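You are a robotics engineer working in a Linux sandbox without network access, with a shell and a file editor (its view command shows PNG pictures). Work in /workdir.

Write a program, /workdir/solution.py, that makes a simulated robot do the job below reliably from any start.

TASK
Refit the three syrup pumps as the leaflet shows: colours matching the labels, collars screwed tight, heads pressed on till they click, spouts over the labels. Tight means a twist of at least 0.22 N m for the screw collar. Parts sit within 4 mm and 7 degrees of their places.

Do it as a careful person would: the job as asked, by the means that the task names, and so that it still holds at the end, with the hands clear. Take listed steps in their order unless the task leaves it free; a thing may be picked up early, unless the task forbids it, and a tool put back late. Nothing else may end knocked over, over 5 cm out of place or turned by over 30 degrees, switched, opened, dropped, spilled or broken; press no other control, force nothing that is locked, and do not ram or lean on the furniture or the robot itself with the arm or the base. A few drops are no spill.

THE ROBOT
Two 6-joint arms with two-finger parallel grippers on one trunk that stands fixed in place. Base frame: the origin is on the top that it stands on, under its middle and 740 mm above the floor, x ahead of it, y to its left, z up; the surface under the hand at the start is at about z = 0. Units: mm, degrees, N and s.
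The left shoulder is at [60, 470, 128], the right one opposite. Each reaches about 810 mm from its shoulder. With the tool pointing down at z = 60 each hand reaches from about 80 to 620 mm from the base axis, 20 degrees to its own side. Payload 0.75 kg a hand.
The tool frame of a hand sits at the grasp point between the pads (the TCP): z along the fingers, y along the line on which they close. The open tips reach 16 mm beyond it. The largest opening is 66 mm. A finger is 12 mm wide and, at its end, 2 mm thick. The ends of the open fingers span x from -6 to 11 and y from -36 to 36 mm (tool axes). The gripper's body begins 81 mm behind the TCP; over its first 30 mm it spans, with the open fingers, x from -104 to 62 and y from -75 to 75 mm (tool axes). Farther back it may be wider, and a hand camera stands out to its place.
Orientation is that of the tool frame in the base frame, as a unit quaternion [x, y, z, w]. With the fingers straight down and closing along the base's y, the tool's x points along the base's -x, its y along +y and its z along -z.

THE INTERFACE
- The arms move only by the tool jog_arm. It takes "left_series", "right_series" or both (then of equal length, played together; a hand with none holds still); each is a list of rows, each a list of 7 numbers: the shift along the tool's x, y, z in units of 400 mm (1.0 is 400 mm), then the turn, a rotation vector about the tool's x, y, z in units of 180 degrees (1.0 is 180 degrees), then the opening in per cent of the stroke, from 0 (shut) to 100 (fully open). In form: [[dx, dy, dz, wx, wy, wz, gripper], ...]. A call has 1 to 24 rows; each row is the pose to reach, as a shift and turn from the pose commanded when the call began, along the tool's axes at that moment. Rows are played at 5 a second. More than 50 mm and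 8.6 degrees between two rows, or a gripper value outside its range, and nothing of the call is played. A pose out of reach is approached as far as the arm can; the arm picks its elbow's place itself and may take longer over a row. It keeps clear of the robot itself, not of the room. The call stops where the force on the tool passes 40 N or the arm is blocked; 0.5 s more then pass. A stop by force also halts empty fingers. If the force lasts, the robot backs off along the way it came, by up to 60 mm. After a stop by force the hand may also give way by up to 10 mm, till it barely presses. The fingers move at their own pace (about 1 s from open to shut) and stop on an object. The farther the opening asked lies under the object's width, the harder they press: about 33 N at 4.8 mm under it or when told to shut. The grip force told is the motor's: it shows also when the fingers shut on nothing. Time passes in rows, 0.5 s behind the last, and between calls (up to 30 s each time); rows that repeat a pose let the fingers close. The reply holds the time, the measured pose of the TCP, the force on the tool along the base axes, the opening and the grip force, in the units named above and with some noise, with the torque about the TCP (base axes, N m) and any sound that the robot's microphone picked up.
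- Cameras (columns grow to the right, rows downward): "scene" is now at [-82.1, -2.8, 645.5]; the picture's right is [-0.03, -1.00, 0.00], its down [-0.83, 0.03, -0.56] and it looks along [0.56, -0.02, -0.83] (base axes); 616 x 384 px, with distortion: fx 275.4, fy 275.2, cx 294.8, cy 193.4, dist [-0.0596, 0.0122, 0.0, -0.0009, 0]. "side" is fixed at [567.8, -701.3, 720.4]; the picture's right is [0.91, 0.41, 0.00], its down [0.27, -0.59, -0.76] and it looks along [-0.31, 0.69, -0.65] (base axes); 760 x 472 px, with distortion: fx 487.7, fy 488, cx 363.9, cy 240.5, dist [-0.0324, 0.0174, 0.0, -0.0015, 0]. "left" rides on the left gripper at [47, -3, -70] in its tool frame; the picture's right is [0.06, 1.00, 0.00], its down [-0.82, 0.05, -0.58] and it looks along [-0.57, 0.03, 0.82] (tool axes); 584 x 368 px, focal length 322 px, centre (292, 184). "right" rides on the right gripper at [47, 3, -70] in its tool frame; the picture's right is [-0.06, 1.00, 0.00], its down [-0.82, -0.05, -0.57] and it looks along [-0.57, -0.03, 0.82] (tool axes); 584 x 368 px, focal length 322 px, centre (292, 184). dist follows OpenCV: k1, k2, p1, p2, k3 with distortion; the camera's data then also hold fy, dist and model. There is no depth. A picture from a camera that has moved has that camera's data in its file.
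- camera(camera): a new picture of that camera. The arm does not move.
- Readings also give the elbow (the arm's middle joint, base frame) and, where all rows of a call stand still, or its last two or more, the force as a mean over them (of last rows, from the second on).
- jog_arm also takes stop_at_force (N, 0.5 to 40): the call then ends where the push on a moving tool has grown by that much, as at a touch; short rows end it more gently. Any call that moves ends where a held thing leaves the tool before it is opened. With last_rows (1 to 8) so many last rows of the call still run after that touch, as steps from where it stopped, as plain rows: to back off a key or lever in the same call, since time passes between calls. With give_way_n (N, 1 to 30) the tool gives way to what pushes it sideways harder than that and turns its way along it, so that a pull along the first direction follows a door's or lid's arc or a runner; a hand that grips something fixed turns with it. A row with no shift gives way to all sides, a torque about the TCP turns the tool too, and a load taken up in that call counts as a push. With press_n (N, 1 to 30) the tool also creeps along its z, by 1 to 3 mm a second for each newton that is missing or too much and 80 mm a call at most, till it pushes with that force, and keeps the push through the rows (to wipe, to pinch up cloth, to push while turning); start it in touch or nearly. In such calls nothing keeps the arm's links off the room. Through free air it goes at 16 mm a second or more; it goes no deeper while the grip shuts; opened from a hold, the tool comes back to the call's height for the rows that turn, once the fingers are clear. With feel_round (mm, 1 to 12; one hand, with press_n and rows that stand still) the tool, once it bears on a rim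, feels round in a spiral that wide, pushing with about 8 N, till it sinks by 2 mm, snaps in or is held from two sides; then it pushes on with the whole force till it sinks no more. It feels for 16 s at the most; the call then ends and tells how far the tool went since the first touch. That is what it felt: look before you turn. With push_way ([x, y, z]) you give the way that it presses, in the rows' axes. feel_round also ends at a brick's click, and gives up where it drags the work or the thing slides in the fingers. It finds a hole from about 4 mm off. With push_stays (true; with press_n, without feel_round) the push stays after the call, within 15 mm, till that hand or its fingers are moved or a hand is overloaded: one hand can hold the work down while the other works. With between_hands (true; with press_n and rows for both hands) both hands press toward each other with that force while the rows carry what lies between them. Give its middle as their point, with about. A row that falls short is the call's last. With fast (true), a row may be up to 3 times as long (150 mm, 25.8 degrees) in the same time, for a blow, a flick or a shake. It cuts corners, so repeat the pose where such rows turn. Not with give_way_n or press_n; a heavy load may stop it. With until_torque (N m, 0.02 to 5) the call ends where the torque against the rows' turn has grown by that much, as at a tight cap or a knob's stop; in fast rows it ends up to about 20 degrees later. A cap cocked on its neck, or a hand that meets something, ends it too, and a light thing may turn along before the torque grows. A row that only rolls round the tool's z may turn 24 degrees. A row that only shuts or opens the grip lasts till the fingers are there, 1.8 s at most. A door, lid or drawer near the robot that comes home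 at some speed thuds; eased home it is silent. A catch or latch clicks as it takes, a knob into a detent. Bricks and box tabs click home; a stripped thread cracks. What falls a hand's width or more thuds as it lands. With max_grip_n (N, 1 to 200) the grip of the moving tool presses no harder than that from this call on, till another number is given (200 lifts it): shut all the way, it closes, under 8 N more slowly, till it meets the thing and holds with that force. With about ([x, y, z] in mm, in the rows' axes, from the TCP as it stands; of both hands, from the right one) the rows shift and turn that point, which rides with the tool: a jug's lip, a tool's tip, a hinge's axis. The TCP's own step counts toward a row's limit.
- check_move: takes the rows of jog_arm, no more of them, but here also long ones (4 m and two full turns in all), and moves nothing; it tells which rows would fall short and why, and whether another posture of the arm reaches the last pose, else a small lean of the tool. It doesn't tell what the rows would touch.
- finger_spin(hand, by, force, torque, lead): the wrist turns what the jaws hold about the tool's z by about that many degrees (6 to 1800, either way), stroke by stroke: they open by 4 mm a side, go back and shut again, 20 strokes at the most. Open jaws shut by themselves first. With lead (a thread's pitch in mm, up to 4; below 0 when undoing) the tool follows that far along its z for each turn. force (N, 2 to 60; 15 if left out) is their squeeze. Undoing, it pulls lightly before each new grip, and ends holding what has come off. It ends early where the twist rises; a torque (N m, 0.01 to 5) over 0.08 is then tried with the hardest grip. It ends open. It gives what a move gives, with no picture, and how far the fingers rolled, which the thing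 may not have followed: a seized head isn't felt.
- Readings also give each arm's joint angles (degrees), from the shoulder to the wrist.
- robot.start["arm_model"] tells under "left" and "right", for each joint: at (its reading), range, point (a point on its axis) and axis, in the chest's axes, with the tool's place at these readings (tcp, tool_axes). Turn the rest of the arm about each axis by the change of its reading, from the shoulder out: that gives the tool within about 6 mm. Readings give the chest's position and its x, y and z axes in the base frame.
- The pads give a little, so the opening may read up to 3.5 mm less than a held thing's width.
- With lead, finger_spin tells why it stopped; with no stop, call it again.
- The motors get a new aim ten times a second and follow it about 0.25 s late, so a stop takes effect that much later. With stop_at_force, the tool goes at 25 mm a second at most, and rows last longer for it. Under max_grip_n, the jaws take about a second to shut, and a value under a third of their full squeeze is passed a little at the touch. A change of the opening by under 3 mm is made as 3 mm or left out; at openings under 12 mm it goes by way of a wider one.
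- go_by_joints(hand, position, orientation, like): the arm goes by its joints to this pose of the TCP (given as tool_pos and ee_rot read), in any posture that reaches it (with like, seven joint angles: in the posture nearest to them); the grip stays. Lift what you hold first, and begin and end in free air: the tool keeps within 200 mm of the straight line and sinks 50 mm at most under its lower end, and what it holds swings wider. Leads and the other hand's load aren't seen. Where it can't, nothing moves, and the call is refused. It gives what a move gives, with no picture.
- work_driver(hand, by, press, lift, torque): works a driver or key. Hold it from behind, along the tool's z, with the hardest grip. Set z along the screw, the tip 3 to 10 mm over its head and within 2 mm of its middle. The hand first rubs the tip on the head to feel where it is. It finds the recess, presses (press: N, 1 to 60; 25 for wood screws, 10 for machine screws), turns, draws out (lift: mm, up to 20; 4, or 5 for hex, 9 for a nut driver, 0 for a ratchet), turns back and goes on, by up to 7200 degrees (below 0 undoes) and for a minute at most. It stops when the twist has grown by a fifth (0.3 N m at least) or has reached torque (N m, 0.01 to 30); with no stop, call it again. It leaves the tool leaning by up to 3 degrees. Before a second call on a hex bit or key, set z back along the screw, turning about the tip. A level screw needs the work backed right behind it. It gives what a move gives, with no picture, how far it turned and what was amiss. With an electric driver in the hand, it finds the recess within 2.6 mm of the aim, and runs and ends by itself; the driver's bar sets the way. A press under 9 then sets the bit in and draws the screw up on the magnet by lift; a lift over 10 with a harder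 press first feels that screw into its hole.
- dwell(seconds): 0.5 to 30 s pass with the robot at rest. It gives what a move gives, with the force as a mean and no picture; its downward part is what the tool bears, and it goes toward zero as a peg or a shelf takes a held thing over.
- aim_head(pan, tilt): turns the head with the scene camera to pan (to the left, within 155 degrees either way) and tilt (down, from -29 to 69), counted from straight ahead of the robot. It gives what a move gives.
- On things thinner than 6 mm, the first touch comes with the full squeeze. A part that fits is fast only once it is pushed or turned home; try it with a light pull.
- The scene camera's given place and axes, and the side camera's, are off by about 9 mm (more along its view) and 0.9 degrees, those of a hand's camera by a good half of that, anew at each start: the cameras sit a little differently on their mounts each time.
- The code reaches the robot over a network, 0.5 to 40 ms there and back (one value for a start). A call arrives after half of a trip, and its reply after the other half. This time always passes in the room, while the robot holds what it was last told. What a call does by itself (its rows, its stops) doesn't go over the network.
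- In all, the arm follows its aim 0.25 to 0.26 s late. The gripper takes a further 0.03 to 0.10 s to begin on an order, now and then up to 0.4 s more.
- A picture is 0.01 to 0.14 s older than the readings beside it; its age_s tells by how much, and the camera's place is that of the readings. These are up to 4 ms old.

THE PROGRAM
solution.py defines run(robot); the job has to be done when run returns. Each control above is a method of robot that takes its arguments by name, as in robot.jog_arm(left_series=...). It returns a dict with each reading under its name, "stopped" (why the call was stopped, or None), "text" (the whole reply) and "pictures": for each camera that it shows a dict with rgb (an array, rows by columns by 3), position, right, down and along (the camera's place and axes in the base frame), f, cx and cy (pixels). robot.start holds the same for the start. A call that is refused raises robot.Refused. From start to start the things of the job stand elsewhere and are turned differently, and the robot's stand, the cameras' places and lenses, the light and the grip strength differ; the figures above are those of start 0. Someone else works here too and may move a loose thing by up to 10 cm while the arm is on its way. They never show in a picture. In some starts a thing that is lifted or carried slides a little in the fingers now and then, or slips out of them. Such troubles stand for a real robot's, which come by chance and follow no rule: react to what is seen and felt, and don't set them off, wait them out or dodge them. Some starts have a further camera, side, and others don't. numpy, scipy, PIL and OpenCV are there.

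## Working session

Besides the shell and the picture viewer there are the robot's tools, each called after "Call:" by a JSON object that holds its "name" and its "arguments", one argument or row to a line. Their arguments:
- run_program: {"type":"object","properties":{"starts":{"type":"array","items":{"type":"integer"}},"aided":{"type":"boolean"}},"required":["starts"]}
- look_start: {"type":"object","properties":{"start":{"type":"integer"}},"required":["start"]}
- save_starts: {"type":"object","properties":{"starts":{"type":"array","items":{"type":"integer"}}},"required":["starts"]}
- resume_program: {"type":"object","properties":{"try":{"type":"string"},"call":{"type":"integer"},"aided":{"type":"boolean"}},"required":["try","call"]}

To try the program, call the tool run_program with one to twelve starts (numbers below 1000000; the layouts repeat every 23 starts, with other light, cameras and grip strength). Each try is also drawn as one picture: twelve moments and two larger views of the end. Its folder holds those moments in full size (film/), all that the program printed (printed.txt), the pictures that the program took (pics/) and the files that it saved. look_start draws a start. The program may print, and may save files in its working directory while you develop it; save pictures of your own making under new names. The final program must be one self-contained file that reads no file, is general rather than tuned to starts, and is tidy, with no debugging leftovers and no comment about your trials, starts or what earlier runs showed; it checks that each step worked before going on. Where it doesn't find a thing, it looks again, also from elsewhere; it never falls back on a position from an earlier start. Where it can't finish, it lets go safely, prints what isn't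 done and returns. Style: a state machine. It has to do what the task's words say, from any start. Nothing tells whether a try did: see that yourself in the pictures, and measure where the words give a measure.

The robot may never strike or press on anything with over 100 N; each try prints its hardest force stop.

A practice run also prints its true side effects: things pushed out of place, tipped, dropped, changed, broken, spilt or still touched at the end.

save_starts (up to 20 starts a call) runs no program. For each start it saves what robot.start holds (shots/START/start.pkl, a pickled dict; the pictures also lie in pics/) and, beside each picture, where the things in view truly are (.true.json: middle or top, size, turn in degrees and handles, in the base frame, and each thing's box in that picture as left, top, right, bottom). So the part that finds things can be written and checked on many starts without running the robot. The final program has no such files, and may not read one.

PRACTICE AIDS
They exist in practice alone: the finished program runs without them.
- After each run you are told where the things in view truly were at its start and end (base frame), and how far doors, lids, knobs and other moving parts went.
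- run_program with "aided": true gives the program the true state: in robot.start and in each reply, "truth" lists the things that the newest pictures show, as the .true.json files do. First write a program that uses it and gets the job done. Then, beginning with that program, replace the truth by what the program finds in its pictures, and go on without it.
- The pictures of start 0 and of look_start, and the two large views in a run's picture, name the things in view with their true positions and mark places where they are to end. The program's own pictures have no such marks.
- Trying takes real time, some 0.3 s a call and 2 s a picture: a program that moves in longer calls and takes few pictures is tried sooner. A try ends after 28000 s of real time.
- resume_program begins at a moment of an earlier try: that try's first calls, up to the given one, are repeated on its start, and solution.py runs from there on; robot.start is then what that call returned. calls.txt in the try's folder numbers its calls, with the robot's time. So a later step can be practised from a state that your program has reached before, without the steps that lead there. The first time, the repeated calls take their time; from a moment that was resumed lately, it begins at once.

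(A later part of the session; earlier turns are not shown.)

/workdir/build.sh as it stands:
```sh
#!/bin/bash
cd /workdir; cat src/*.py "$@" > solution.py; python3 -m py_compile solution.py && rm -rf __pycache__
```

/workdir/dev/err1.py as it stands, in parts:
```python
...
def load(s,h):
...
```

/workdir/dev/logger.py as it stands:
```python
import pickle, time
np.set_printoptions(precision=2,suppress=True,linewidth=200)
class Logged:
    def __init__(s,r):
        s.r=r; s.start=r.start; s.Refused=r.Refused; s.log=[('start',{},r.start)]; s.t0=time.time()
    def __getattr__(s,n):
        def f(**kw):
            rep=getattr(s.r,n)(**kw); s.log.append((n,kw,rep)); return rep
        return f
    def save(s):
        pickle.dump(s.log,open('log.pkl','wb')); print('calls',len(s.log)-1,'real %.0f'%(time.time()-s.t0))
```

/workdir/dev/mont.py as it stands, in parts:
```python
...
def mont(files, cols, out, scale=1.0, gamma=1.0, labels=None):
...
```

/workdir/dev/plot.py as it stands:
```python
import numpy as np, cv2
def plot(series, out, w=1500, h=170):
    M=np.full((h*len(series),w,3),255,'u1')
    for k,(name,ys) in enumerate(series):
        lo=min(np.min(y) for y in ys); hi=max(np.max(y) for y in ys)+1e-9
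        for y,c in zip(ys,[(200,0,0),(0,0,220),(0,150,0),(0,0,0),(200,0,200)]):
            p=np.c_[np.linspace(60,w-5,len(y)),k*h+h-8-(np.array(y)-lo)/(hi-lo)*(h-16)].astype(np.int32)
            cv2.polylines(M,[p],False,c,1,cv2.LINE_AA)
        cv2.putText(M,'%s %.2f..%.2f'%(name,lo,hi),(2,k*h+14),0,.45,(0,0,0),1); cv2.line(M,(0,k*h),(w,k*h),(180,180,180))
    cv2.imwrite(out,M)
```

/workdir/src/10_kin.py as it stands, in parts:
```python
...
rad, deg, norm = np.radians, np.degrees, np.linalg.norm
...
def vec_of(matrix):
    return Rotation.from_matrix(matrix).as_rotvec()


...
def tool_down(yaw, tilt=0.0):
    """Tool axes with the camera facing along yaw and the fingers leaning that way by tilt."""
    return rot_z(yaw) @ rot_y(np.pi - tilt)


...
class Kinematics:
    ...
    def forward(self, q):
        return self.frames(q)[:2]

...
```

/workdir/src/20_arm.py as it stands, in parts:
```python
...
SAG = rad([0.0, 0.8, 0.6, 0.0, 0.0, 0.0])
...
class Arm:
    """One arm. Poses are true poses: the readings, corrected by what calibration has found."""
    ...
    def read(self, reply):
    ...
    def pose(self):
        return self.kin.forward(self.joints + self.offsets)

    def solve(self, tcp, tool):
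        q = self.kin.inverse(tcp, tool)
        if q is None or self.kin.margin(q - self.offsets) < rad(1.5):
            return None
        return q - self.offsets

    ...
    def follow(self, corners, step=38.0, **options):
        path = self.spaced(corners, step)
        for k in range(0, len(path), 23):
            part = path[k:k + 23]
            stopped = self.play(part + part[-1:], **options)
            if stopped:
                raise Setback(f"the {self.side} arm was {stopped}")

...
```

View /workdir/dev/m1.png

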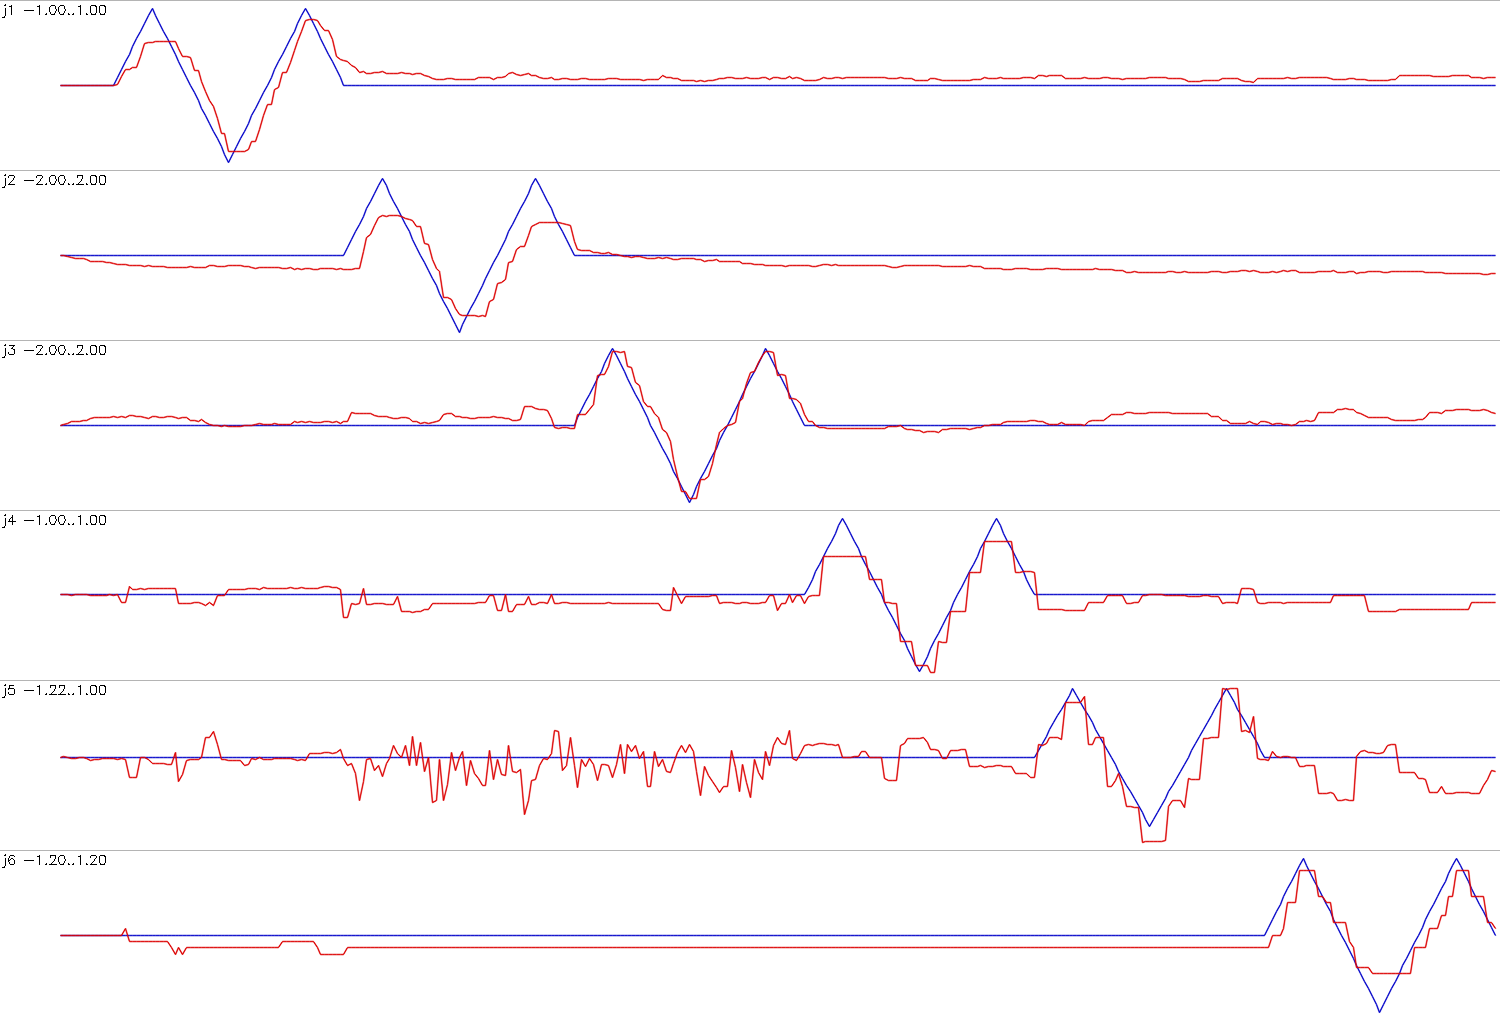

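```bash
cd /workdir; cat > dev/t2.py <<'E'
def raw(a,qc,dqs,**kw):
    o,ax=a.kin.forward(qc); rows=[]
    for dq in dqs:
        t,R=a.kin.forward(qc+dq); rows.append([*(ax.T@(t-o)/400),*(vec_of(ax.T@R)/np.pi),100])
    a.read(a.robot.jog_arm(**{a.side+'_series':np.array(rows).tolist()},**kw)); return qc+dqs[-1]
def run(robot):
    robot=Logged(robot); D=[]
    try:
        b=Arm(robot,'right'); b.follow([b.solve(np.array([300,-400,300.]),tool_down(0))])
        a=Arm(robot,'left'); R=tool_down(rad(-60),rad(10)); P=np.array([235,0,190.])
        a.follow([a.solve(P+[0,0,20],R),a.solve(P,R)]); qc=a.joints+a.lead-SAG; Z=np.zeros(6)
        up=a.solve(P+[0,0,10],R)-a.solve(P,R)
        def rec(): D.append((qc,a.joints,a.pose()[0],a.force))
        for k in range(20): qc=raw(a,qc,[np.eye(6)[5]*rad(1),Z]); rec()
        for k in range(20): qc=raw(a,qc,[np.eye(6)[5]*rad(5),Z]); rec()
        for k in range(20): qc=raw(a,qc,[np.eye(6)[5]*rad(5),Z,Z,Z,Z]); rec()
        for k in range(20): qc=raw(a,qc,[up,up,up*.5,Z]); rec()
        for k in range(20): qc=raw(a,qc,[up,up,up*.5,Z],stop_at_force=20); rec()
        for k in range(20): qc=raw(a,qc,[up*2,up*2,up*1.5,up,up*.8,up*.6,up*.4,up*.2,Z,Z,Z]); rec()
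        pickle.dump(D,open('D.pkl','wb'))
    finally: robot.save()
E
./build.sh dev/logger.py dev/t2.py
```

```text
(no output)
```

Call:
{"name": "run_program", "arguments": {
  "starts": [1]
}}

```text
start 1: the program ran to its end; ended at 184 s after 122 calls; force stops 0; side effects: none; picture: runs/009_start1/film.png
truly, at the start (base frame, mm): pump barrel middle [408.0, 223.0, 66.0], turned -71.0 degrees; pump spring middle [289.0, 372.0, 33.0], turned -91.0 degrees; orange plunger middle [228.0, 313.0, 31.0], turned -91.0 degrees; pump barrel middle [428.0, 166.0, 66.0], turned -71.0 degrees; pump spring middle [288.0, 312.0, 33.0], turned -91.0 degrees; green plunger middle [227.0, 253.0, 31.0], turned -91.0 degrees; pump barrel middle [447.0, 109.0, 66.0], turned -71.0 degrees; pump spring middle [287.0, 252.0, 33.0], turned -91.0 degrees; pink plunger middle [229.0, 373.0, 31.0], turned -91.0 degrees; screw collar middle [199.0, -225.0, 18.0], turned 81.0 degrees; orange pump head middle [417.0, -317.0, 12.0], turned -91.0 degrees; screw collar middle [80.0, -196.0, 18.0], turned 122.0 degrees; green pump head middle [356.0, -83.0, 12.0], turned -72.0 degrees; screw collar middle [90.0, -320.0, 18.0], turned 103.0 degrees; pink pump head middle [336.0, -252.0, 12.0], turned -44.0 degrees; drying stand middle [428.0, 166.0, 50.0], turned -71.0 degrees
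truly, at the end (base frame, mm): pump barrel middle [408.0, 223.0, 66.0], turned -71.0 degrees; pump spring middle [289.0, 372.0, 33.0], turned -91.0 degrees; orange plunger middle [228.0, 313.0, 31.0], turned -91.0 degrees; pump barrel middle [428.0, 166.0, 66.0], turned -71.0 degrees; pump spring middle [288.0, 312.0, 33.0], turned -91.0 degrees; green plunger middle [227.0, 253.0, 31.0], turned -91.0 degrees; pump barrel middle [447.0, 109.0, 66.0], turned -71.0 degrees; pump spring middle [287.0, 252.0, 33.0], turned -91.0 degrees; pink plunger middle [229.0, 373.0, 31.0], turned -91.0 degrees; screw collar middle [199.0, -225.0, 18.0], turned 81.0 degrees; orange pump head middle [417.0, -317.0, 12.0], turned -91.0 degrees; screw collar middle [80.0, -196.0, 18.0], turned 122.0 degrees; green pump head middle [356.0, -83.0, 12.0], turned -72.0 degrees; screw collar middle [90.0, -320.0, 18.0], turned 103.0 degrees; pink pump head middle [336.0, -252.0, 12.0], turned -44.0 degrees; syrup station middle [235.0, 0.0, 59.0], turned -90.0 degrees
calls 122 real 46
```

```bash
cd /workdir; d=$(ls -d runs/* | tail -1); cd dev; python3 -c "
from plot import *
import pickle
L=pickle.load(open('../$d/D.pkl','rb')); D=np.degrees(np.array([l[1] for l in L])); P=np.array([l[2] for l in L])
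plot([('j%d'%(j+1),[D[:,j]-D[0,j]]) for j in range(6)]+[('xyz'[j],[P[:,j]]) for j in range(3)],'m1.png',h=100,w=1200)"
```

```text
(no output)
```

View /workdir/dev/m1.png

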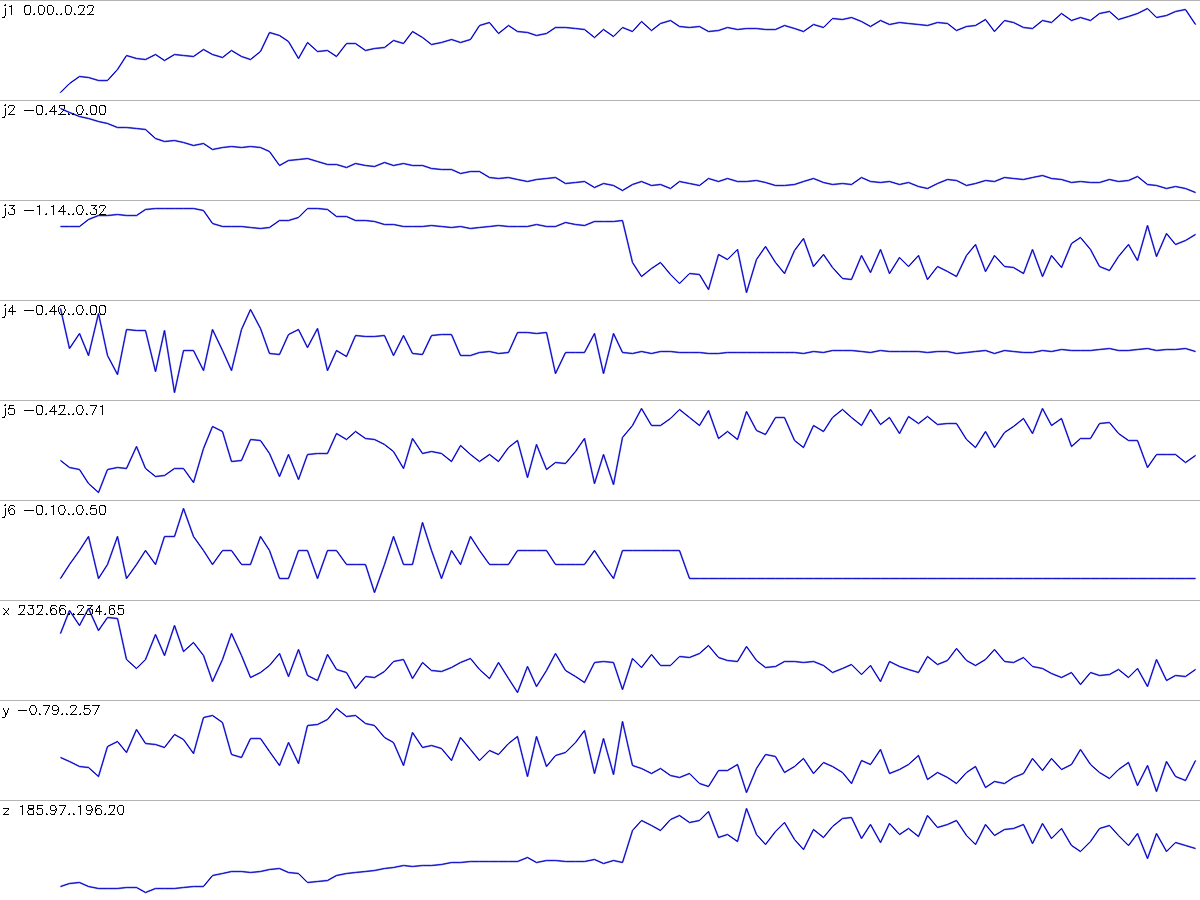

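```bash
cd /workdir && ls . src dev runs && cat build.sh && cat src/10_kin.py src/20_arm.py
```

```text
.:
build.sh
dev
pics
runs
shots
solution.py
src
start0

dev:
base0.py
err1.py
err2.py
fing.py
fing2.py
fing3.py
fit1.py
fric.py
kin.py
l.png
logger.py
m1.png
m2.png
mont.py
plot.py
poses0.pkl
poses1.pkl
poses3.pkl
t1.py
t2.py
vis0.py

runs:
003_start22
004_start0
005_start0
006_start0
006_start1
006_start3
007_start1
008_start1
009_start1

src:
10_kin.py
20_arm.py
#!/bin/bash
cd /workdir; cat src/*.py "$@" > solution.py; python3 -m py_compile solution.py && rm -rf __pycache__
import itertools

import cv2
import numpy as np
from scipy.optimize import least_squares
from scipy.spatial.transform import Rotation

rad, deg, norm = np.radians, np.degrees, np.linalg.norm
UP = np.array([0.0, 0.0, 1.0])


# ---------------------------------------------------------------- geometry and kinematics

def rot_z(a):
    c, s = np.cos(a), np.sin(a)
    return np.array([[c, -s, 0], [s, c, 0], [0, 0, 1]])


def rot_y(a):
    c, s = np.cos(a), np.sin(a)
    return np.array([[c, 0, s], [0, 1, 0], [-s, 0, c]])


def rot_of(vector):
    return cv2.Rodrigues(np.array(vector, float))[0]


def vec_of(matrix):
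    return Rotation.from_matrix(matrix).as_rotvec()


def unit(v):
    return v / np.maximum(norm(v, axis=-1, keepdims=True), 1e-9)


def wrap(angle):
    return (angle + np.pi) % (2 * np.pi) - np.pi


def tool_down(yaw, tilt=0.0):
    """Tool axes with the camera facing along yaw and the fingers leaning that way by tilt."""
    return rot_z(yaw) @ rot_y(np.pi - tilt)


UPPER_ARM = np.array([59.55, 0.0, 300.0])
FOREARM = 300.0
HAND = 199.8
JOINTS = [0, 1, 3, 4, 5, 6]


class Kinematics:
    """Closed-form model of one arm, with the wrist bent the usual way."""

    def __init__(self, start, side):
        model = start["arm_model"][side]
        self.shoulder = np.array(model["point"][1]) + np.round(start["chest position"])
        mirror = np.sign(model["axis"][0][2])
        self.signs = np.array([mirror, 1, 1, mirror, 1, mirror])
        self.limits = rad(np.array(model["range"])[JOINTS])
        self.limits[2, 0] = np.arctan2(UPPER_ARM[0], UPPER_ARM[2])
        self.limits[4, 0] = rad(12)

    def frames(self, q):
        """TCP, tool axes, and a point on each joint's axis with that axis."""
        q = q * self.signs
        r1 = rot_z(q[0])
        r2 = r1 @ rot_y(q[1])
        r3 = r2 @ rot_y(q[2])
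        r4 = r3 @ rot_z(q[3])
        tool = r4 @ rot_y(q[4]) @ rot_z(q[5])
        elbow = self.shoulder + r2 @ UPPER_ARM
        wrist = elbow + r3[:, 2] * FOREARM
        points = np.array([self.shoulder, self.shoulder, elbow, wrist, wrist, wrist])
        axes = np.array([UP, r1[:, 1], r1[:, 1], r3[:, 2], r4[:, 1], tool[:, 2]])
        return wrist + tool[:, 2] * HAND, tool, points, axes * self.signs[:, None]

    def forward(self, q):
        return self.frames(q)[:2]

    def jacobian(self, q, point=np.zeros(3)):
        tcp, tool, points, axes = self.frames(q)
        return np.vstack([np.cross(axes, tcp + tool @ point - points).T, axes.T])

    def inverse(self, tcp, tool):
        wrist = tcp - tool[:, 2] * HAND - self.shoulder
        upper, crook = norm(UPPER_ARM), np.arctan2(UPPER_ARM[0], UPPER_ARM[2])
        cosine = (wrist @ wrist - upper ** 2 - FOREARM ** 2) / (2 * upper * FOREARM)
        if abs(cosine) > 1:
            return None
        bend = np.arccos(cosine)
        swing = np.arctan2(wrist[1], wrist[0])
        lift = (np.arctan2(norm(wrist[:2]), wrist[2]) - crook
                - np.arctan2(FOREARM * np.sin(bend), upper + FOREARM * cosine))
        m = (rot_z(swing) @ rot_y(lift + bend + crook)).T @ tool
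        return self.signs * [swing, lift, bend + crook, np.arctan2(m[1, 2], m[0, 2]),
                             np.arccos(np.clip(m[2, 2], -1, 1)), np.arctan2(m[2, 1], -m[2, 0])]

    def margin(self, q):
        return min((q - self.limits[:, 0]).min(), (self.limits[:, 1] - q).min())


# ---------------------------------------------------------------- moving one arm

FRICTION = rad([0.23, 0.60, 0.45, 0.10, 0.12, 0.33])    # how far each joint trails its command
SAG = rad([0.0, 0.8, 0.6, 0.0, 0.0, 0.0])
SCATTER = rad([0.10, 0.12, 0.15, 0.04, 0.04, 0.10])     # how exactly a joint stops once it has moved
STROKE = 66.0


class Setback(Exception):
    """A step did not work out."""


class Arm:
    """One arm. Poses are true poses: the readings, corrected by what calibration has found."""

    def __init__(self, robot, side):
        self.robot, self.side = robot, side
        self.kin = Kinematics(robot.start, side)
        self.offsets = np.zeros(6)
        self.lead = np.zeros(6)
        self.opening = STROKE
        self.read(robot.start)

    def read(self, reply):
        self.reply = reply
        coarse = rad(np.array(reply[self.side + "_joint angles"])[JOINTS])
        jac = self.kin.jacobian(coarse)[:3]
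        miss = np.array(reply[self.side + "_tool_pos"]) - self.kin.forward(coarse)[0]
        self.joints = coarse + np.linalg.solve(jac.T @ jac + np.eye(6) * 4e4, jac.T @ miss)
        self.gap = reply[self.side + "_finger_gap"]
        self.force = np.array(reply[self.side + "_wrist_force"])

    def pose(self):
        return self.kin.forward(self.joints + self.offsets)

    def solve(self, tcp, tool):
        q = self.kin.inverse(tcp, tool)
        if q is None or self.kin.margin(q - self.offsets) < rad(1.5):
            return None
        return q - self.offsets

    def play(self, path, loaded=False, **options):
        """One call through a list of joint vectors, each joint led by its friction."""
        origin, axes = self.kin.forward(self.joints + self.lead - SAG)
        rows, last, lead = [], self.joints, self.lead
        for q in path:
            lead = np.where(abs(q - last) > rad(0.01), FRICTION * np.sign(q - last), lead)
            tcp, tool = self.kin.forward(q + lead - SAG)
            rows.append([*(axes.T @ (tcp - origin) / 400), *(vec_of(axes.T @ tool) / np.pi),
                         100 * self.opening / STROKE])
            last = q
        before = self.joints
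        self.read(self.robot.jog_arm(**{self.side + "_series": np.array(rows).tolist()}, **options))
        if self.reply["stopped"]:
            self.lead = np.zeros(6)
        elif loaded:
            self.lead = last + lead - self.joints
        else:
            self.lead = np.where(abs(self.joints - before) > rad(3), lead,
                                 np.clip(last + lead - self.joints, -FRICTION, FRICTION))
        return self.reply["stopped"]

    def spaced(self, corners, step=38.0):
        """The joint-space path through the corners, cut into rows of a permitted length."""
        path = []
        for a, b in zip([self.joints] + corners[:-1], corners):
            jacs = [self.kin.jacobian(a + (b - a) * s) @ (b - a) for s in (0, 0.25, 0.5, 0.75, 1)]
            count = int(max(max(norm(j[:3]) / step, norm(j[3:]) / rad(7)) for j in jacs)) + 1
            path += [a + (b - a) * (k + 1) / count for k in range(count)]
        return path

    def follow(self, corners, step=38.0, **options):
        path = self.spaced(corners, step)
        for k in range(0, len(path), 23):
            part = path[k:k + 23]
            stopped = self.play(part + part[-1:], **options)
            if stopped:
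                raise Setback(f"the {self.side} arm was {stopped}")

    def correction(self, place, tool, point, height_matters):
        """Joint step that brings a point of the tool to its place, sparing the sticky big joints."""
        tcp, now = self.pose()
        weights = np.array([1 / 0.25, 1 / 0.25, height_matters, 1 / rad(0.6), 1 / rad(0.6), 1 / rad(1.0)])
        miss = np.r_[place - tcp - now @ point, vec_of(tool @ now.T)] * weights
        jac = self.kin.jacobian(self.joints + self.offsets, point) * weights[:, None]
        best = (miss @ miss, np.zeros(6))
        for moved in itertools.product([False, True], repeat=6):
            part = jac * moved
            step = np.linalg.solve(part.T @ part + np.eye(6), part.T @ miss)
            cost = np.sum((miss - part @ step) ** 2) + 0.5 * np.sum((part * SCATTER) ** 2)
            if cost < best[0]:
                best = (cost, step)
        return best[1]

    def settle(self, place, tool, point=np.zeros(3), height_matters=1.0, tries=10):
        for _ in range(tries):
            step = self.correction(place, tool, point, height_matters)
            if not step.any():
                break
            self.follow([self.joints + step])
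```

```bash
cd /workdir && cat dev/logger.py dev/mont.py dev/vis0.py dev/fit1.py dev/t2.py; cat dev/fing3.py
```

```text
import pickle, time
np.set_printoptions(precision=2,suppress=True,linewidth=200)
class Logged:
    def __init__(s,r):
        s.r=r; s.start=r.start; s.Refused=r.Refused; s.log=[('start',{},r.start)]; s.t0=time.time()
    def __getattr__(s,n):
        def f(**kw):
            rep=getattr(s.r,n)(**kw); s.log.append((n,kw,rep)); return rep
        return f
    def save(s):
        pickle.dump(s.log,open('log.pkl','wb')); print('calls',len(s.log)-1,'real %.0f'%(time.time()-s.t0))
import cv2, numpy as np, sys
def mont(files, cols, out, scale=1.0, gamma=1.0, labels=None):
    ims=[]
    for i,f in enumerate(files):
        im=cv2.imread(f) if isinstance(f,str) else f
        if gamma!=1: im=(255*(im/255.)**gamma).astype(np.uint8)
        if scale!=1: im=cv2.resize(im,None,fx=scale,fy=scale,interpolation=cv2.INTER_CUBIC if scale>1 else cv2.INTER_AREA)
        im=np.ascontiguousarray(im)
        if labels: cv2.putText(im,str(labels[i]),(4,16),0,0.55,(0,255,255),1)
        ims.append(im)
    h=max(i.shape[0] for i in ims); w=max(i.shape[1] for i in ims)
    rows=(len(ims)+cols-1)//cols
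    M=np.zeros((rows*h,cols*w,3),np.uint8)
    for k,im in enumerate(ims):
        M[k//cols*h:k//cols*h+im.shape[0],k%cols*w:k%cols*w+im.shape[1]]=im
    cv2.imwrite(out,M)
import numpy as np, cv2, pickle
from scipy.ndimage import map_coordinates
from scipy.optimize import least_squares
from base0 import *
def camof(pic):
    R=Rot.from_matrix(np.array([pic['right'],pic['down'],pic['along']]).T).as_matrix()
    return np.array(pic['position'],float),R
def proj(cam,X,f=322.5):
    Y=(X-cam[0])@cam[1]; return Y[:,:2]/Y[:,2:]*f+[291.5,183.5]
def circle(c,r,n=60):
    a=np.arange(n)*2*np.pi/n; u=np.c_[np.cos(a),np.sin(a),0*a]; t=np.c_[-np.sin(a),np.cos(a),0*a]
    return np.array(c)+r*u,t
def seg(a,b,n=30):
    a=np.array(a,float);b=np.array(b,float); s=np.linspace(0.05,.95,n)[:,None]; return a+(b-a)*s,np.tile((b-a)/np.linalg.norm(b-a),(n,1))
def normals(cam,X,T):
    u=proj(cam,X); d=proj(cam,X+0.1*T)-u; d/=np.linalg.norm(d,axis=1)[:,None]
    return u,np.c_[d[:,1],-d[:,0]]
def search(F,u,n,reach,sig=None):
    s=np.arange(-reach-1,reach+1.01,0.5); P=u[:,None]+n[:,None]*s[None,:,None]
    V=cv2.remap(F,P[...,0].astype('f'),P[...,1].astype('f'),cv2.INTER_LINEAR,borderMode=cv2.BORDER_REPLICATE).reshape(len(u),len(s),-1)
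    G=np.linalg.norm(V[:,2:]-V[:,:-2],axis=2); s=s[1:-1]
    W=G*np.exp(-.5*(s/(sig or reach))**2)
    pk=np.zeros_like(G,bool); pk[:,1:-1]=(G[:,1:-1]>=G[:,2:])&(G[:,1:-1]>G[:,:-2])
    k=np.clip(np.argmax(W*pk,1),1,len(s)-2); i=np.arange(len(u))
    a,b,c=G[i,k-1],G[i,k],G[i,k+1]
    o=s[k]+0.5*np.clip(0.5*(a-c)/np.minimum(a-2*b+c,-1e-9),-1,1)
    ins=(P[:,:,0].min(1)>0)&(P[:,:,0].max(1)<F.shape[1]-1)&(P[:,:,1].min(1)>0)&(P[:,:,1].max(1)<F.shape[0]-1)
    return o,b*ins*pk[i,k]
def feats(rgb):
    I=cv2.GaussianBlur(rgb.astype('f'),(0,0),0.7); L=np.sqrt(I+4)
    Ch=I/(I.sum(2,keepdims=True)+40); Ch=Ch-Ch.mean(2,keepdims=True)
    return L,np.ascontiguousarray(Ch)
def colours(rgb):
    hsv=cv2.cvtColor(cv2.GaussianBlur(rgb,(0,0),1),cv2.COLOR_RGB2HSV); H,S,V=[hsv[...,i].astype(int) for i in range(3)]
    return [(H>4)&(H<20)&(S>150)&(V>25),(H>50)&(H<90)&(S>90)&(V>20),((H>155)|(H<3))&(S>70)&(V>25)]
def pics(path):
    L=pickle.load(open(path,'rb')); out=[]; last=L[0][2]
    for n,kw,r,C in L:
        if n=='camera': out.append((kw['camera'],r['pictures'][kw['camera']],last,C))
        else: last=r
    return out
from vis0 import *
import sys
from mont import mont
G0=np.array([90,30.6,100.9,16.1,11,50.5,140.5,101.])
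def model(g):
    out=[]
    for i in (1,0,-1):
        out.append(circle([235,i*g[0],g[2]],g[1],80)+(1,))
        X,T=circle([235,i*g[0],118],g[3],40); out.append((X,T,0))
        out.append(circle([235,i*g[0],118],g[4],40)+(0,))
    c=[[235+a*g[5],b*g[6],g[7]] for a,b in((1,1),(1,-1),(-1,-1),(-1,1))]
    for k in range(4): out.append(seg(c[k],c[(k+1)%4],30)+(0,))
    return np.vstack([o[0] for o in out]),np.vstack([o[1] for o in out]),np.concatenate([[o[2]]*len(o[0]) for o in out])
def move(cam,x): return cam[0]+x[:3],rmat(x[3:6])@cam[1]
def fingermask(P):
    m=np.median([p['rgb'].mean(2) for p in P],axis=0)<45
    return cv2.dilate(m.astype('u1'),np.ones((9,9),'u1'))>0
def init(cam,rgb,fm):
    M=colours(rgb); best=None
    X=np.vstack([circle([235,i*90,100],r,24)[0] for i in(1,0,-1) for r in (28,36)]); k=np.repeat([0,1,2],48); sg=np.tile(np.repeat([1,-1],24),3)
    M=np.array(M).astype('f'); u0=proj(cam,X); 
    for du in range(-48,49,3):
      for dv in range(-48,49,3):
        u=np.round(u0+[du,dv]).astype(int); o=(u[:,0]>=0)&(u[:,0]<584)&(u[:,1]>=0)&(u[:,1]<368)
        s=(M[k[o],u[o,1],u[o,0]]*sg[o]).sum()
        if best is None or s>best[0]: best=(s,du,dv)
    return cam[0],cam[1]@rmat(np.array([best[2],-best[1],0])/322.5)
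def measure(cam,F,g,fm,reach,only=False):
    X,T,K=model(g); front=((X-cam[0])@cam[1])[:,2]>20; u,n=normals(cam,X,T)
    o0,s0=search(F[0],u,n,reach); o1,s1=search(F[1],u,n,reach)
    o=np.where(K==1,o1,o0); good=np.where(K==1,s1>0.012,(s0>0.35)&(not only))&front
    m=u+n*o[:,None]; mi=np.clip(np.round(m).astype(int),0,[583,367]); good&=~fm[mi[:,1],mi[:,0]]
    return good,m,n
def res(cam,g,ob):
    good,m,n=ob; return ((proj(cam,model(g)[0][good])-m[good])*n[good]).sum(1)
def fit(cam,F,g,fm,sched):
    for reach,only in sched:
        ob=measure(cam,F,g,fm,reach,only); X=model(g)[0][ob[0]]; m=ob[1][ob[0]]; n=ob[2][ob[0]]
        r=least_squares(lambda x:np.r_[((proj(move(cam,x),X)-m)*n).sum(1),x[:3]/10,x[3:]*20],np.zeros(6),loss='cauchy',f_scale=reach/5,x_scale=[1,1,1,.005,.005,.005])
        cam=move(cam,r.x)
    return cam,ob
if __name__=='__main__':
    g=G0.copy()
    A=[p for p in pics(f'../runs/006_start{sys.argv[1]}/log.pkl')]
    D=[]
    for h in('left','right'):
        P=[a for a in A if a[0]==h][6:]; fm=fingermask([p[1] for p in P])
        for _,p,rep,C in P:
            c0=camof(p); F=feats(p['rgb']); cam=init(c0,p['rgb'],fm)
            cam,ob=fit(cam,F,g,fm,[(12,1),(8,1),(5,1),(4,0),(3,0)]); D.append(dict(h=h,cam=cam,c0=c0,F=F,fm=fm,ob=ob,p=p,rep=rep,C=C))
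    for it in range(1):
        # Schur step for the shape
        H=np.zeros((8,8)); b=np.zeros(8)
        for d in D:
            r=res(d['cam'],g,d['ob']); w=1/(1+(r/0.6)**2)
            Jg=np.array([(res(d['cam'],g+e*.01,d['ob'])-r)/.01 for e in np.eye(8)]).T
            Jc=np.array([(res(move(d['cam'],e*1e-4),g,d['ob'])-r)/1e-4 for e in np.eye(6)]).T
            Jp=Jg-Jc@np.linalg.solve(Jc.T@(Jc*w[:,None]),Jc.T@(Jg*w[:,None]))
            H+=Jp.T@(Jp*w[:,None]); b+=Jp.T@(w*r)
        H[0,0]+=1e8; g-=np.linalg.solve(H+np.eye(8),b); print(g)
        for d in D: d['cam'],d['ob']=fit(d['cam'],d['F'],g,d['fm'],[(3,0),(2.5,0)])
    ims=[]
    for d in D:
        r=res(d['cam'],g,d['ob']); d['inl']=(abs(r)<1).sum(); d['rms']=np.median(abs(r))
        im=cv2.resize(d['p']['rgb'][:,:,::-1],None,fx=1.5,fy=1.5)
        for u in proj(d['cam'],model(g)[0]): cv2.circle(im,tuple(np.clip(np.round((u+.5)*1.5-.5),-9,2000).astype(int).tolist()),0,(0,0,255),1)
        ims.append(im)
    print(np.median([d['rms'] for d in D]))
    mont(ims[:4],2,'m1.png')
    pickle.dump([{k:d[k] for k in('h','cam','c0','rep','C','inl')} for d in D],open(f'poses{sys.argv[1]}.pkl','wb'))
def raw(a,qc,dqs,**kw):
    o,ax=a.kin.forward(qc); rows=[]
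    for dq in dqs:
        t,R=a.kin.forward(qc+dq); rows.append([*(ax.T@(t-o)/400),*(vec_of(ax.T@R)/np.pi),100])
    a.read(a.robot.jog_arm(**{a.side+'_series':np.array(rows).tolist()},**kw)); return qc+dqs[-1]
def run(robot):
    robot=Logged(robot); D=[]
    try:
        b=Arm(robot,'right'); b.follow([b.solve(np.array([300,-400,300.]),tool_down(0))])
        a=Arm(robot,'left'); R=tool_down(rad(-60),rad(10)); P=np.array([235,0,190.])
        a.follow([a.solve(P+[0,0,20],R),a.solve(P,R)]); qc=a.joints+a.lead-SAG; Z=np.zeros(6)
        up=a.solve(P+[0,0,10],R)-a.solve(P,R)
        def rec(): D.append((qc,a.joints,a.pose()[0],a.force))
        for k in range(20): qc=raw(a,qc,[np.eye(6)[5]*rad(1),Z]); rec()
        for k in range(20): qc=raw(a,qc,[np.eye(6)[5]*rad(5),Z]); rec()
        for k in range(20): qc=raw(a,qc,[np.eye(6)[5]*rad(5),Z,Z,Z,Z]); rec()
        for k in range(20): qc=raw(a,qc,[up,up,up*.5,Z]); rec()
        for k in range(20): qc=raw(a,qc,[up,up,up*.5,Z],stop_at_force=20); rec()
        for k in range(20): qc=raw(a,qc,[up*2,up*2,up*1.5,up,up*.8,up*.6,up*.4,up*.2,Z,Z,Z]); rec()
        pickle.dump(D,open('D.pkl','wb'))
    finally: robot.save()
exec(open('fing2.py').read().split('S=[]')[0].replace("x[18],x[16]","x[15],x[16]"))
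S=[]
for s in (0,1,3):
    A=pics(f'../runs/006_start{s}/log.pkl')
    for h in ('left','right'):
        P=[a for a in A if a[0]==h]
        m=np.quantile([p[1]['rgb'] for p in P[6:]],0.7,axis=0).astype('u1')
        S.append((h,calib(s,h),[(P[7][2][h+'_finger_gap'],m)]+[(P[k][2][h+'_finger_gap'],P[k][1]['rgb']) for k in (1,2,3)]))
x=np.r_[7.76,3,16, 12.96,14.34,-10, 6,1,17, -3.2,1.06,18.37,-2.5,1,20, -20.41,5.73,-30,0,np.zeros(36)]
x[6:9]=[6.5,1,17]; x[9:12]=[-2,1,18.3]; x[12:15]=[-4,1.3,16]
def cams(x,k):
    mp,mR=S[k][1]; y=x[19+6*k:25+6*k]; Z=Rz(np.radians(y[5])); return (Z@(mp+y[:3]),Z@mR@rmat(np.radians([y[3],y[4],0])))
def lines(x,k,g):
    for sd in(-1,1):
        u=proj(cams(x,k),(x[:18].reshape(6,3)+[0,g/2*(1+x[18]),0])*[1,sd,1])
        for a in(0,2,4): yield u[a],u[a+1]
for reach in (6,4,2):
    O=[]
    for k,(h,_,obs) in enumerate(S):
        for g,im in obs:
            G=cv2.GaussianBlur(im.astype('f').mean(2),(0,0),0.7); q=[]
            for a,b in lines(x,k,g):
                u=a+(b-a)*np.linspace(0.05,.9,20)[:,None]; d=(b-a)/np.linalg.norm(b-a); n=np.tile([d[1],-d[0]],(20,1))
                o,s=search(G,u,n,reach); q.append((u+n*o[:,None])[s>8])
            O.append((k,g,q))
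    def f(x,show=False):
        out=[]; pts=x[:18].reshape(6,3)
        for k,g,q in O:
            e=[(p-a)@[(b-a)[1],-(b-a)[0]]/np.linalg.norm(b-a) for (a,b),p in zip(lines(x,k,g),q)]
            if show: print(k,g,[round(float(np.median(v)),2) for v in e if len(v)])
            out+=e
        return np.r_[np.concatenate(out),(x[19:].reshape(6,6)*[2,2,1,10,10,1]*2).ravel(),(pts[[0,1,4,5],2]-[16,-10,16,-30])*100,(pts[[2,3],0]-[6.5,-2])*100,x[18]*1000]
    x=least_squares(f,x,loss='cauchy',f_scale=.5).x
f(x,True)
print(x[:18].reshape(6,3),x[18]); print(x[19:].reshape(6,6))
```

```bash
cd /workdir && ls runs/004_start0 runs/004_start0/pics | head -80; ls shots/0 shots/0/pics; cat shots/0/pics/000_scene.true.json | head -c 5000
```

```text
runs/004_start0:
calls.txt
film
film.png
log.pkl
pics
printed.txt
solution.py

runs/004_start0/pics:
000_left.json
000_left.png
000_right.json
000_right.png
000_scene.json
000_scene.png
000_side.json
000_side.png
003_left.json
003_left.png
006_left.json
006_left.png
009_left.json
009_left.png
011_left.json
011_left.png
013_left.json
013_left.png
015_left.json
015_left.png
019_left.json
019_left.png
021_left.json
021_left.png
023_left.json
023_left.png
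026_left.json
026_left.png
029_right.json
029_right.png
031_right.json
031_right.png
034_right.json
034_right.png
036_right.json
036_right.png
040_right.json
040_right.png
042_right.json
042_right.png
045_right.json
045_right.png
shots/0:
pics
start.pkl

shots/0/pics:
000_left.json
000_left.png
000_left.true.json
000_right.json
000_right.png
000_right.true.json
000_scene.json
000_scene.png
000_scene.true.json
000_side.json
000_side.png
000_side.true.json
{"time_s": 0.0, "things": [{"name": "pump barrel", "centre": [393.0, 357.0, 66.0], "size": [30.0, 30.0, 108.0], "yaw": -59.0, "tilt": 0, "foot_top_z": [12.0, 120.0], "box": [138, 158, 161, 187]}, {"name": "pump spring", "centre": [133.0, 227.0, 33.0], "size": [15.0, 14.0, 40.0], "yaw": -97.0, "tilt": 0, "foot_top_z": [13.0, 53.0], "box": [181, 266, 193, 278]}, {"name": "orange plunger", "centre": [66.0, 175.0, 31.0], "size": [16.0, 16.0, 52.0], "yaw": -97.0, "tilt": 0, "foot_top_z": [5.0, 57.0], "box": [201, 298, 213, 309]}, {"name": "pump barrel", "centre": [424.0, 305.0, 66.0], "size": [30.0, 30.0, 108.0], "yaw": -59.0, "tilt": 0, "foot_top_z": [12.0, 120.0], "box": [161, 148, 182, 178]}, {"name": "pump spring", "centre": [126.0, 167.0, 33.0], "size": [15.0, 14.0, 40.0], "yaw": -97.0, "tilt": 0, "foot_top_z": [13.0, 53.0], "box": [207, 268, 219, 280]}, {"name": "green plunger", "centre": [59.0, 115.0, 31.0], "size": [16.0, 16.0, 52.0], "yaw": -97.0, "tilt": 0, "foot_top_z": [5.0, 57.0], "box": [230, 300, 240, 312]}, {"name": "pump barrel", "centre": [454.0, 253.0, 66.0], "size": [30.0, 30.0, 108.0], "yaw": -59.0, "tilt": 0, "foot_top_z": [12.0, 120.0], "box": [183, 139, 201, 169]}, {"name": "pump spring", "centre": [119.0, 108.0, 33.0], "size": [15.0, 14.0, 40.0], "yaw": -97.0, "tilt": 0, "foot_top_z": [13.0, 53.0], "box":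 [234, 271, 244, 283]}, {"name": "pink plunger", "centre": [73.0, 234.0, 31.0], "size": [16.0, 16.0, 52.0], "yaw": -97.0, "tilt": 0, "foot_top_z": [5.0, 57.0], "box": [173, 295, 187, 306]}, {"name": "screw collar", "centre": [218.0, -183.0, 18.0], "size": [42.0, 42.0, 36.0], "yaw": 90.0, "tilt": 0, "foot_top_z": [0.0, 36.0], "box": [351, 226, 369, 245]}, {"name": "orange pump head", "centre": [386.0, -273.0, 12.0], "size": [29.0, 65.0, 24.0], "yaw": -115.0, "tilt": 0, "foot_top_z": [0.0, 24.0], "box": [377, 169, 389, 190]}, {"name": "screw collar", "centre": [187.0, -302.0, 18.0], "size": [42.0, 42.0, 36.0], "yaw": 107.0, "tilt": 0, "foot_top_z": [0.0, 36.0], "box": [400, 236, 420, 255]}, {"name": "green pump head", "centre": [351.0, -123.0, 12.0], "size": [29.0, 65.0, 24.0], "yaw": -85.0, "tilt": 0, "foot_top_z": [0.0, 24.0], "box": [325, 181, 335, 194]}, {"name": "screw collar", "centre": [199.0, -422.0, 18.0], "size": [42.0, 42.0, 36.0], "yaw": 125.0, "tilt": 0, "foot_top_z": [0.0, 36.0], "box": [445, 229, 466, 248]}, {"name": "pink pump head", "centre": [287.0, -328.0, 12.0], "size": [29.0, 65.0, 24.0], "yaw": -61.0, "tilt": 0, "foot_top_z": [0.0, 24.0], "box": [399, 198, 419, 220]}, {"name": "drying stand", "centre": [424.0, 305.0, 50.0], "size": [190.0, 85.0, 100.0], "yaw": -59.0, "tilt": 0, "foot_top_z": [0.0, 100.0], "box": [131, 138, 217, 204]}]}
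```

View /workdir/shots/0/pics/000_scene.png

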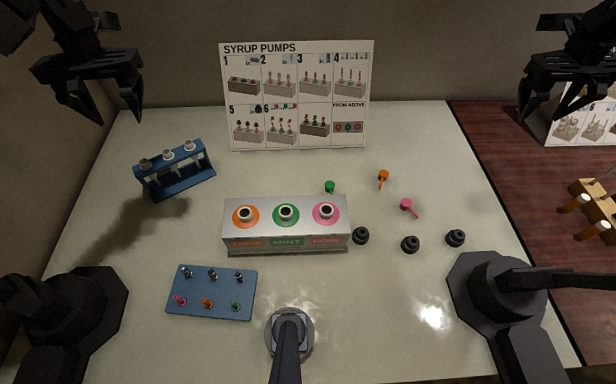

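View /workdir/shots/0/pics/000_side.png

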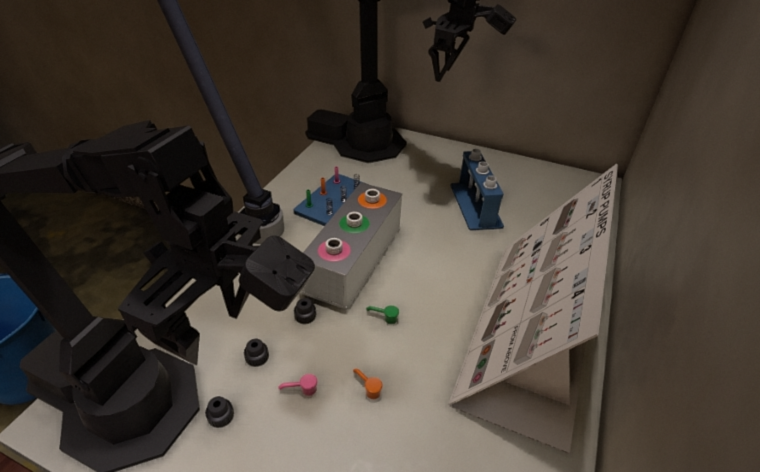

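```bash
cd /workdir/dev && python3 -c "
from mont import mont
import glob
f=sorted(glob.glob('../runs/004_start0/pics/0*_left.png'))[1:]+sorted(glob.glob('../runs/004_start0/pics/0*_right.png'))[1:]
mont(f[:9],3,'m1.png',gamma=0.7,labels=[x[-13:] for x in f[:9]])
mont(f[9:],3,'m2.png',gamma=0.7,labels=[x[-13:] for x in f[9:]])
"
```

```text
(no output)
```

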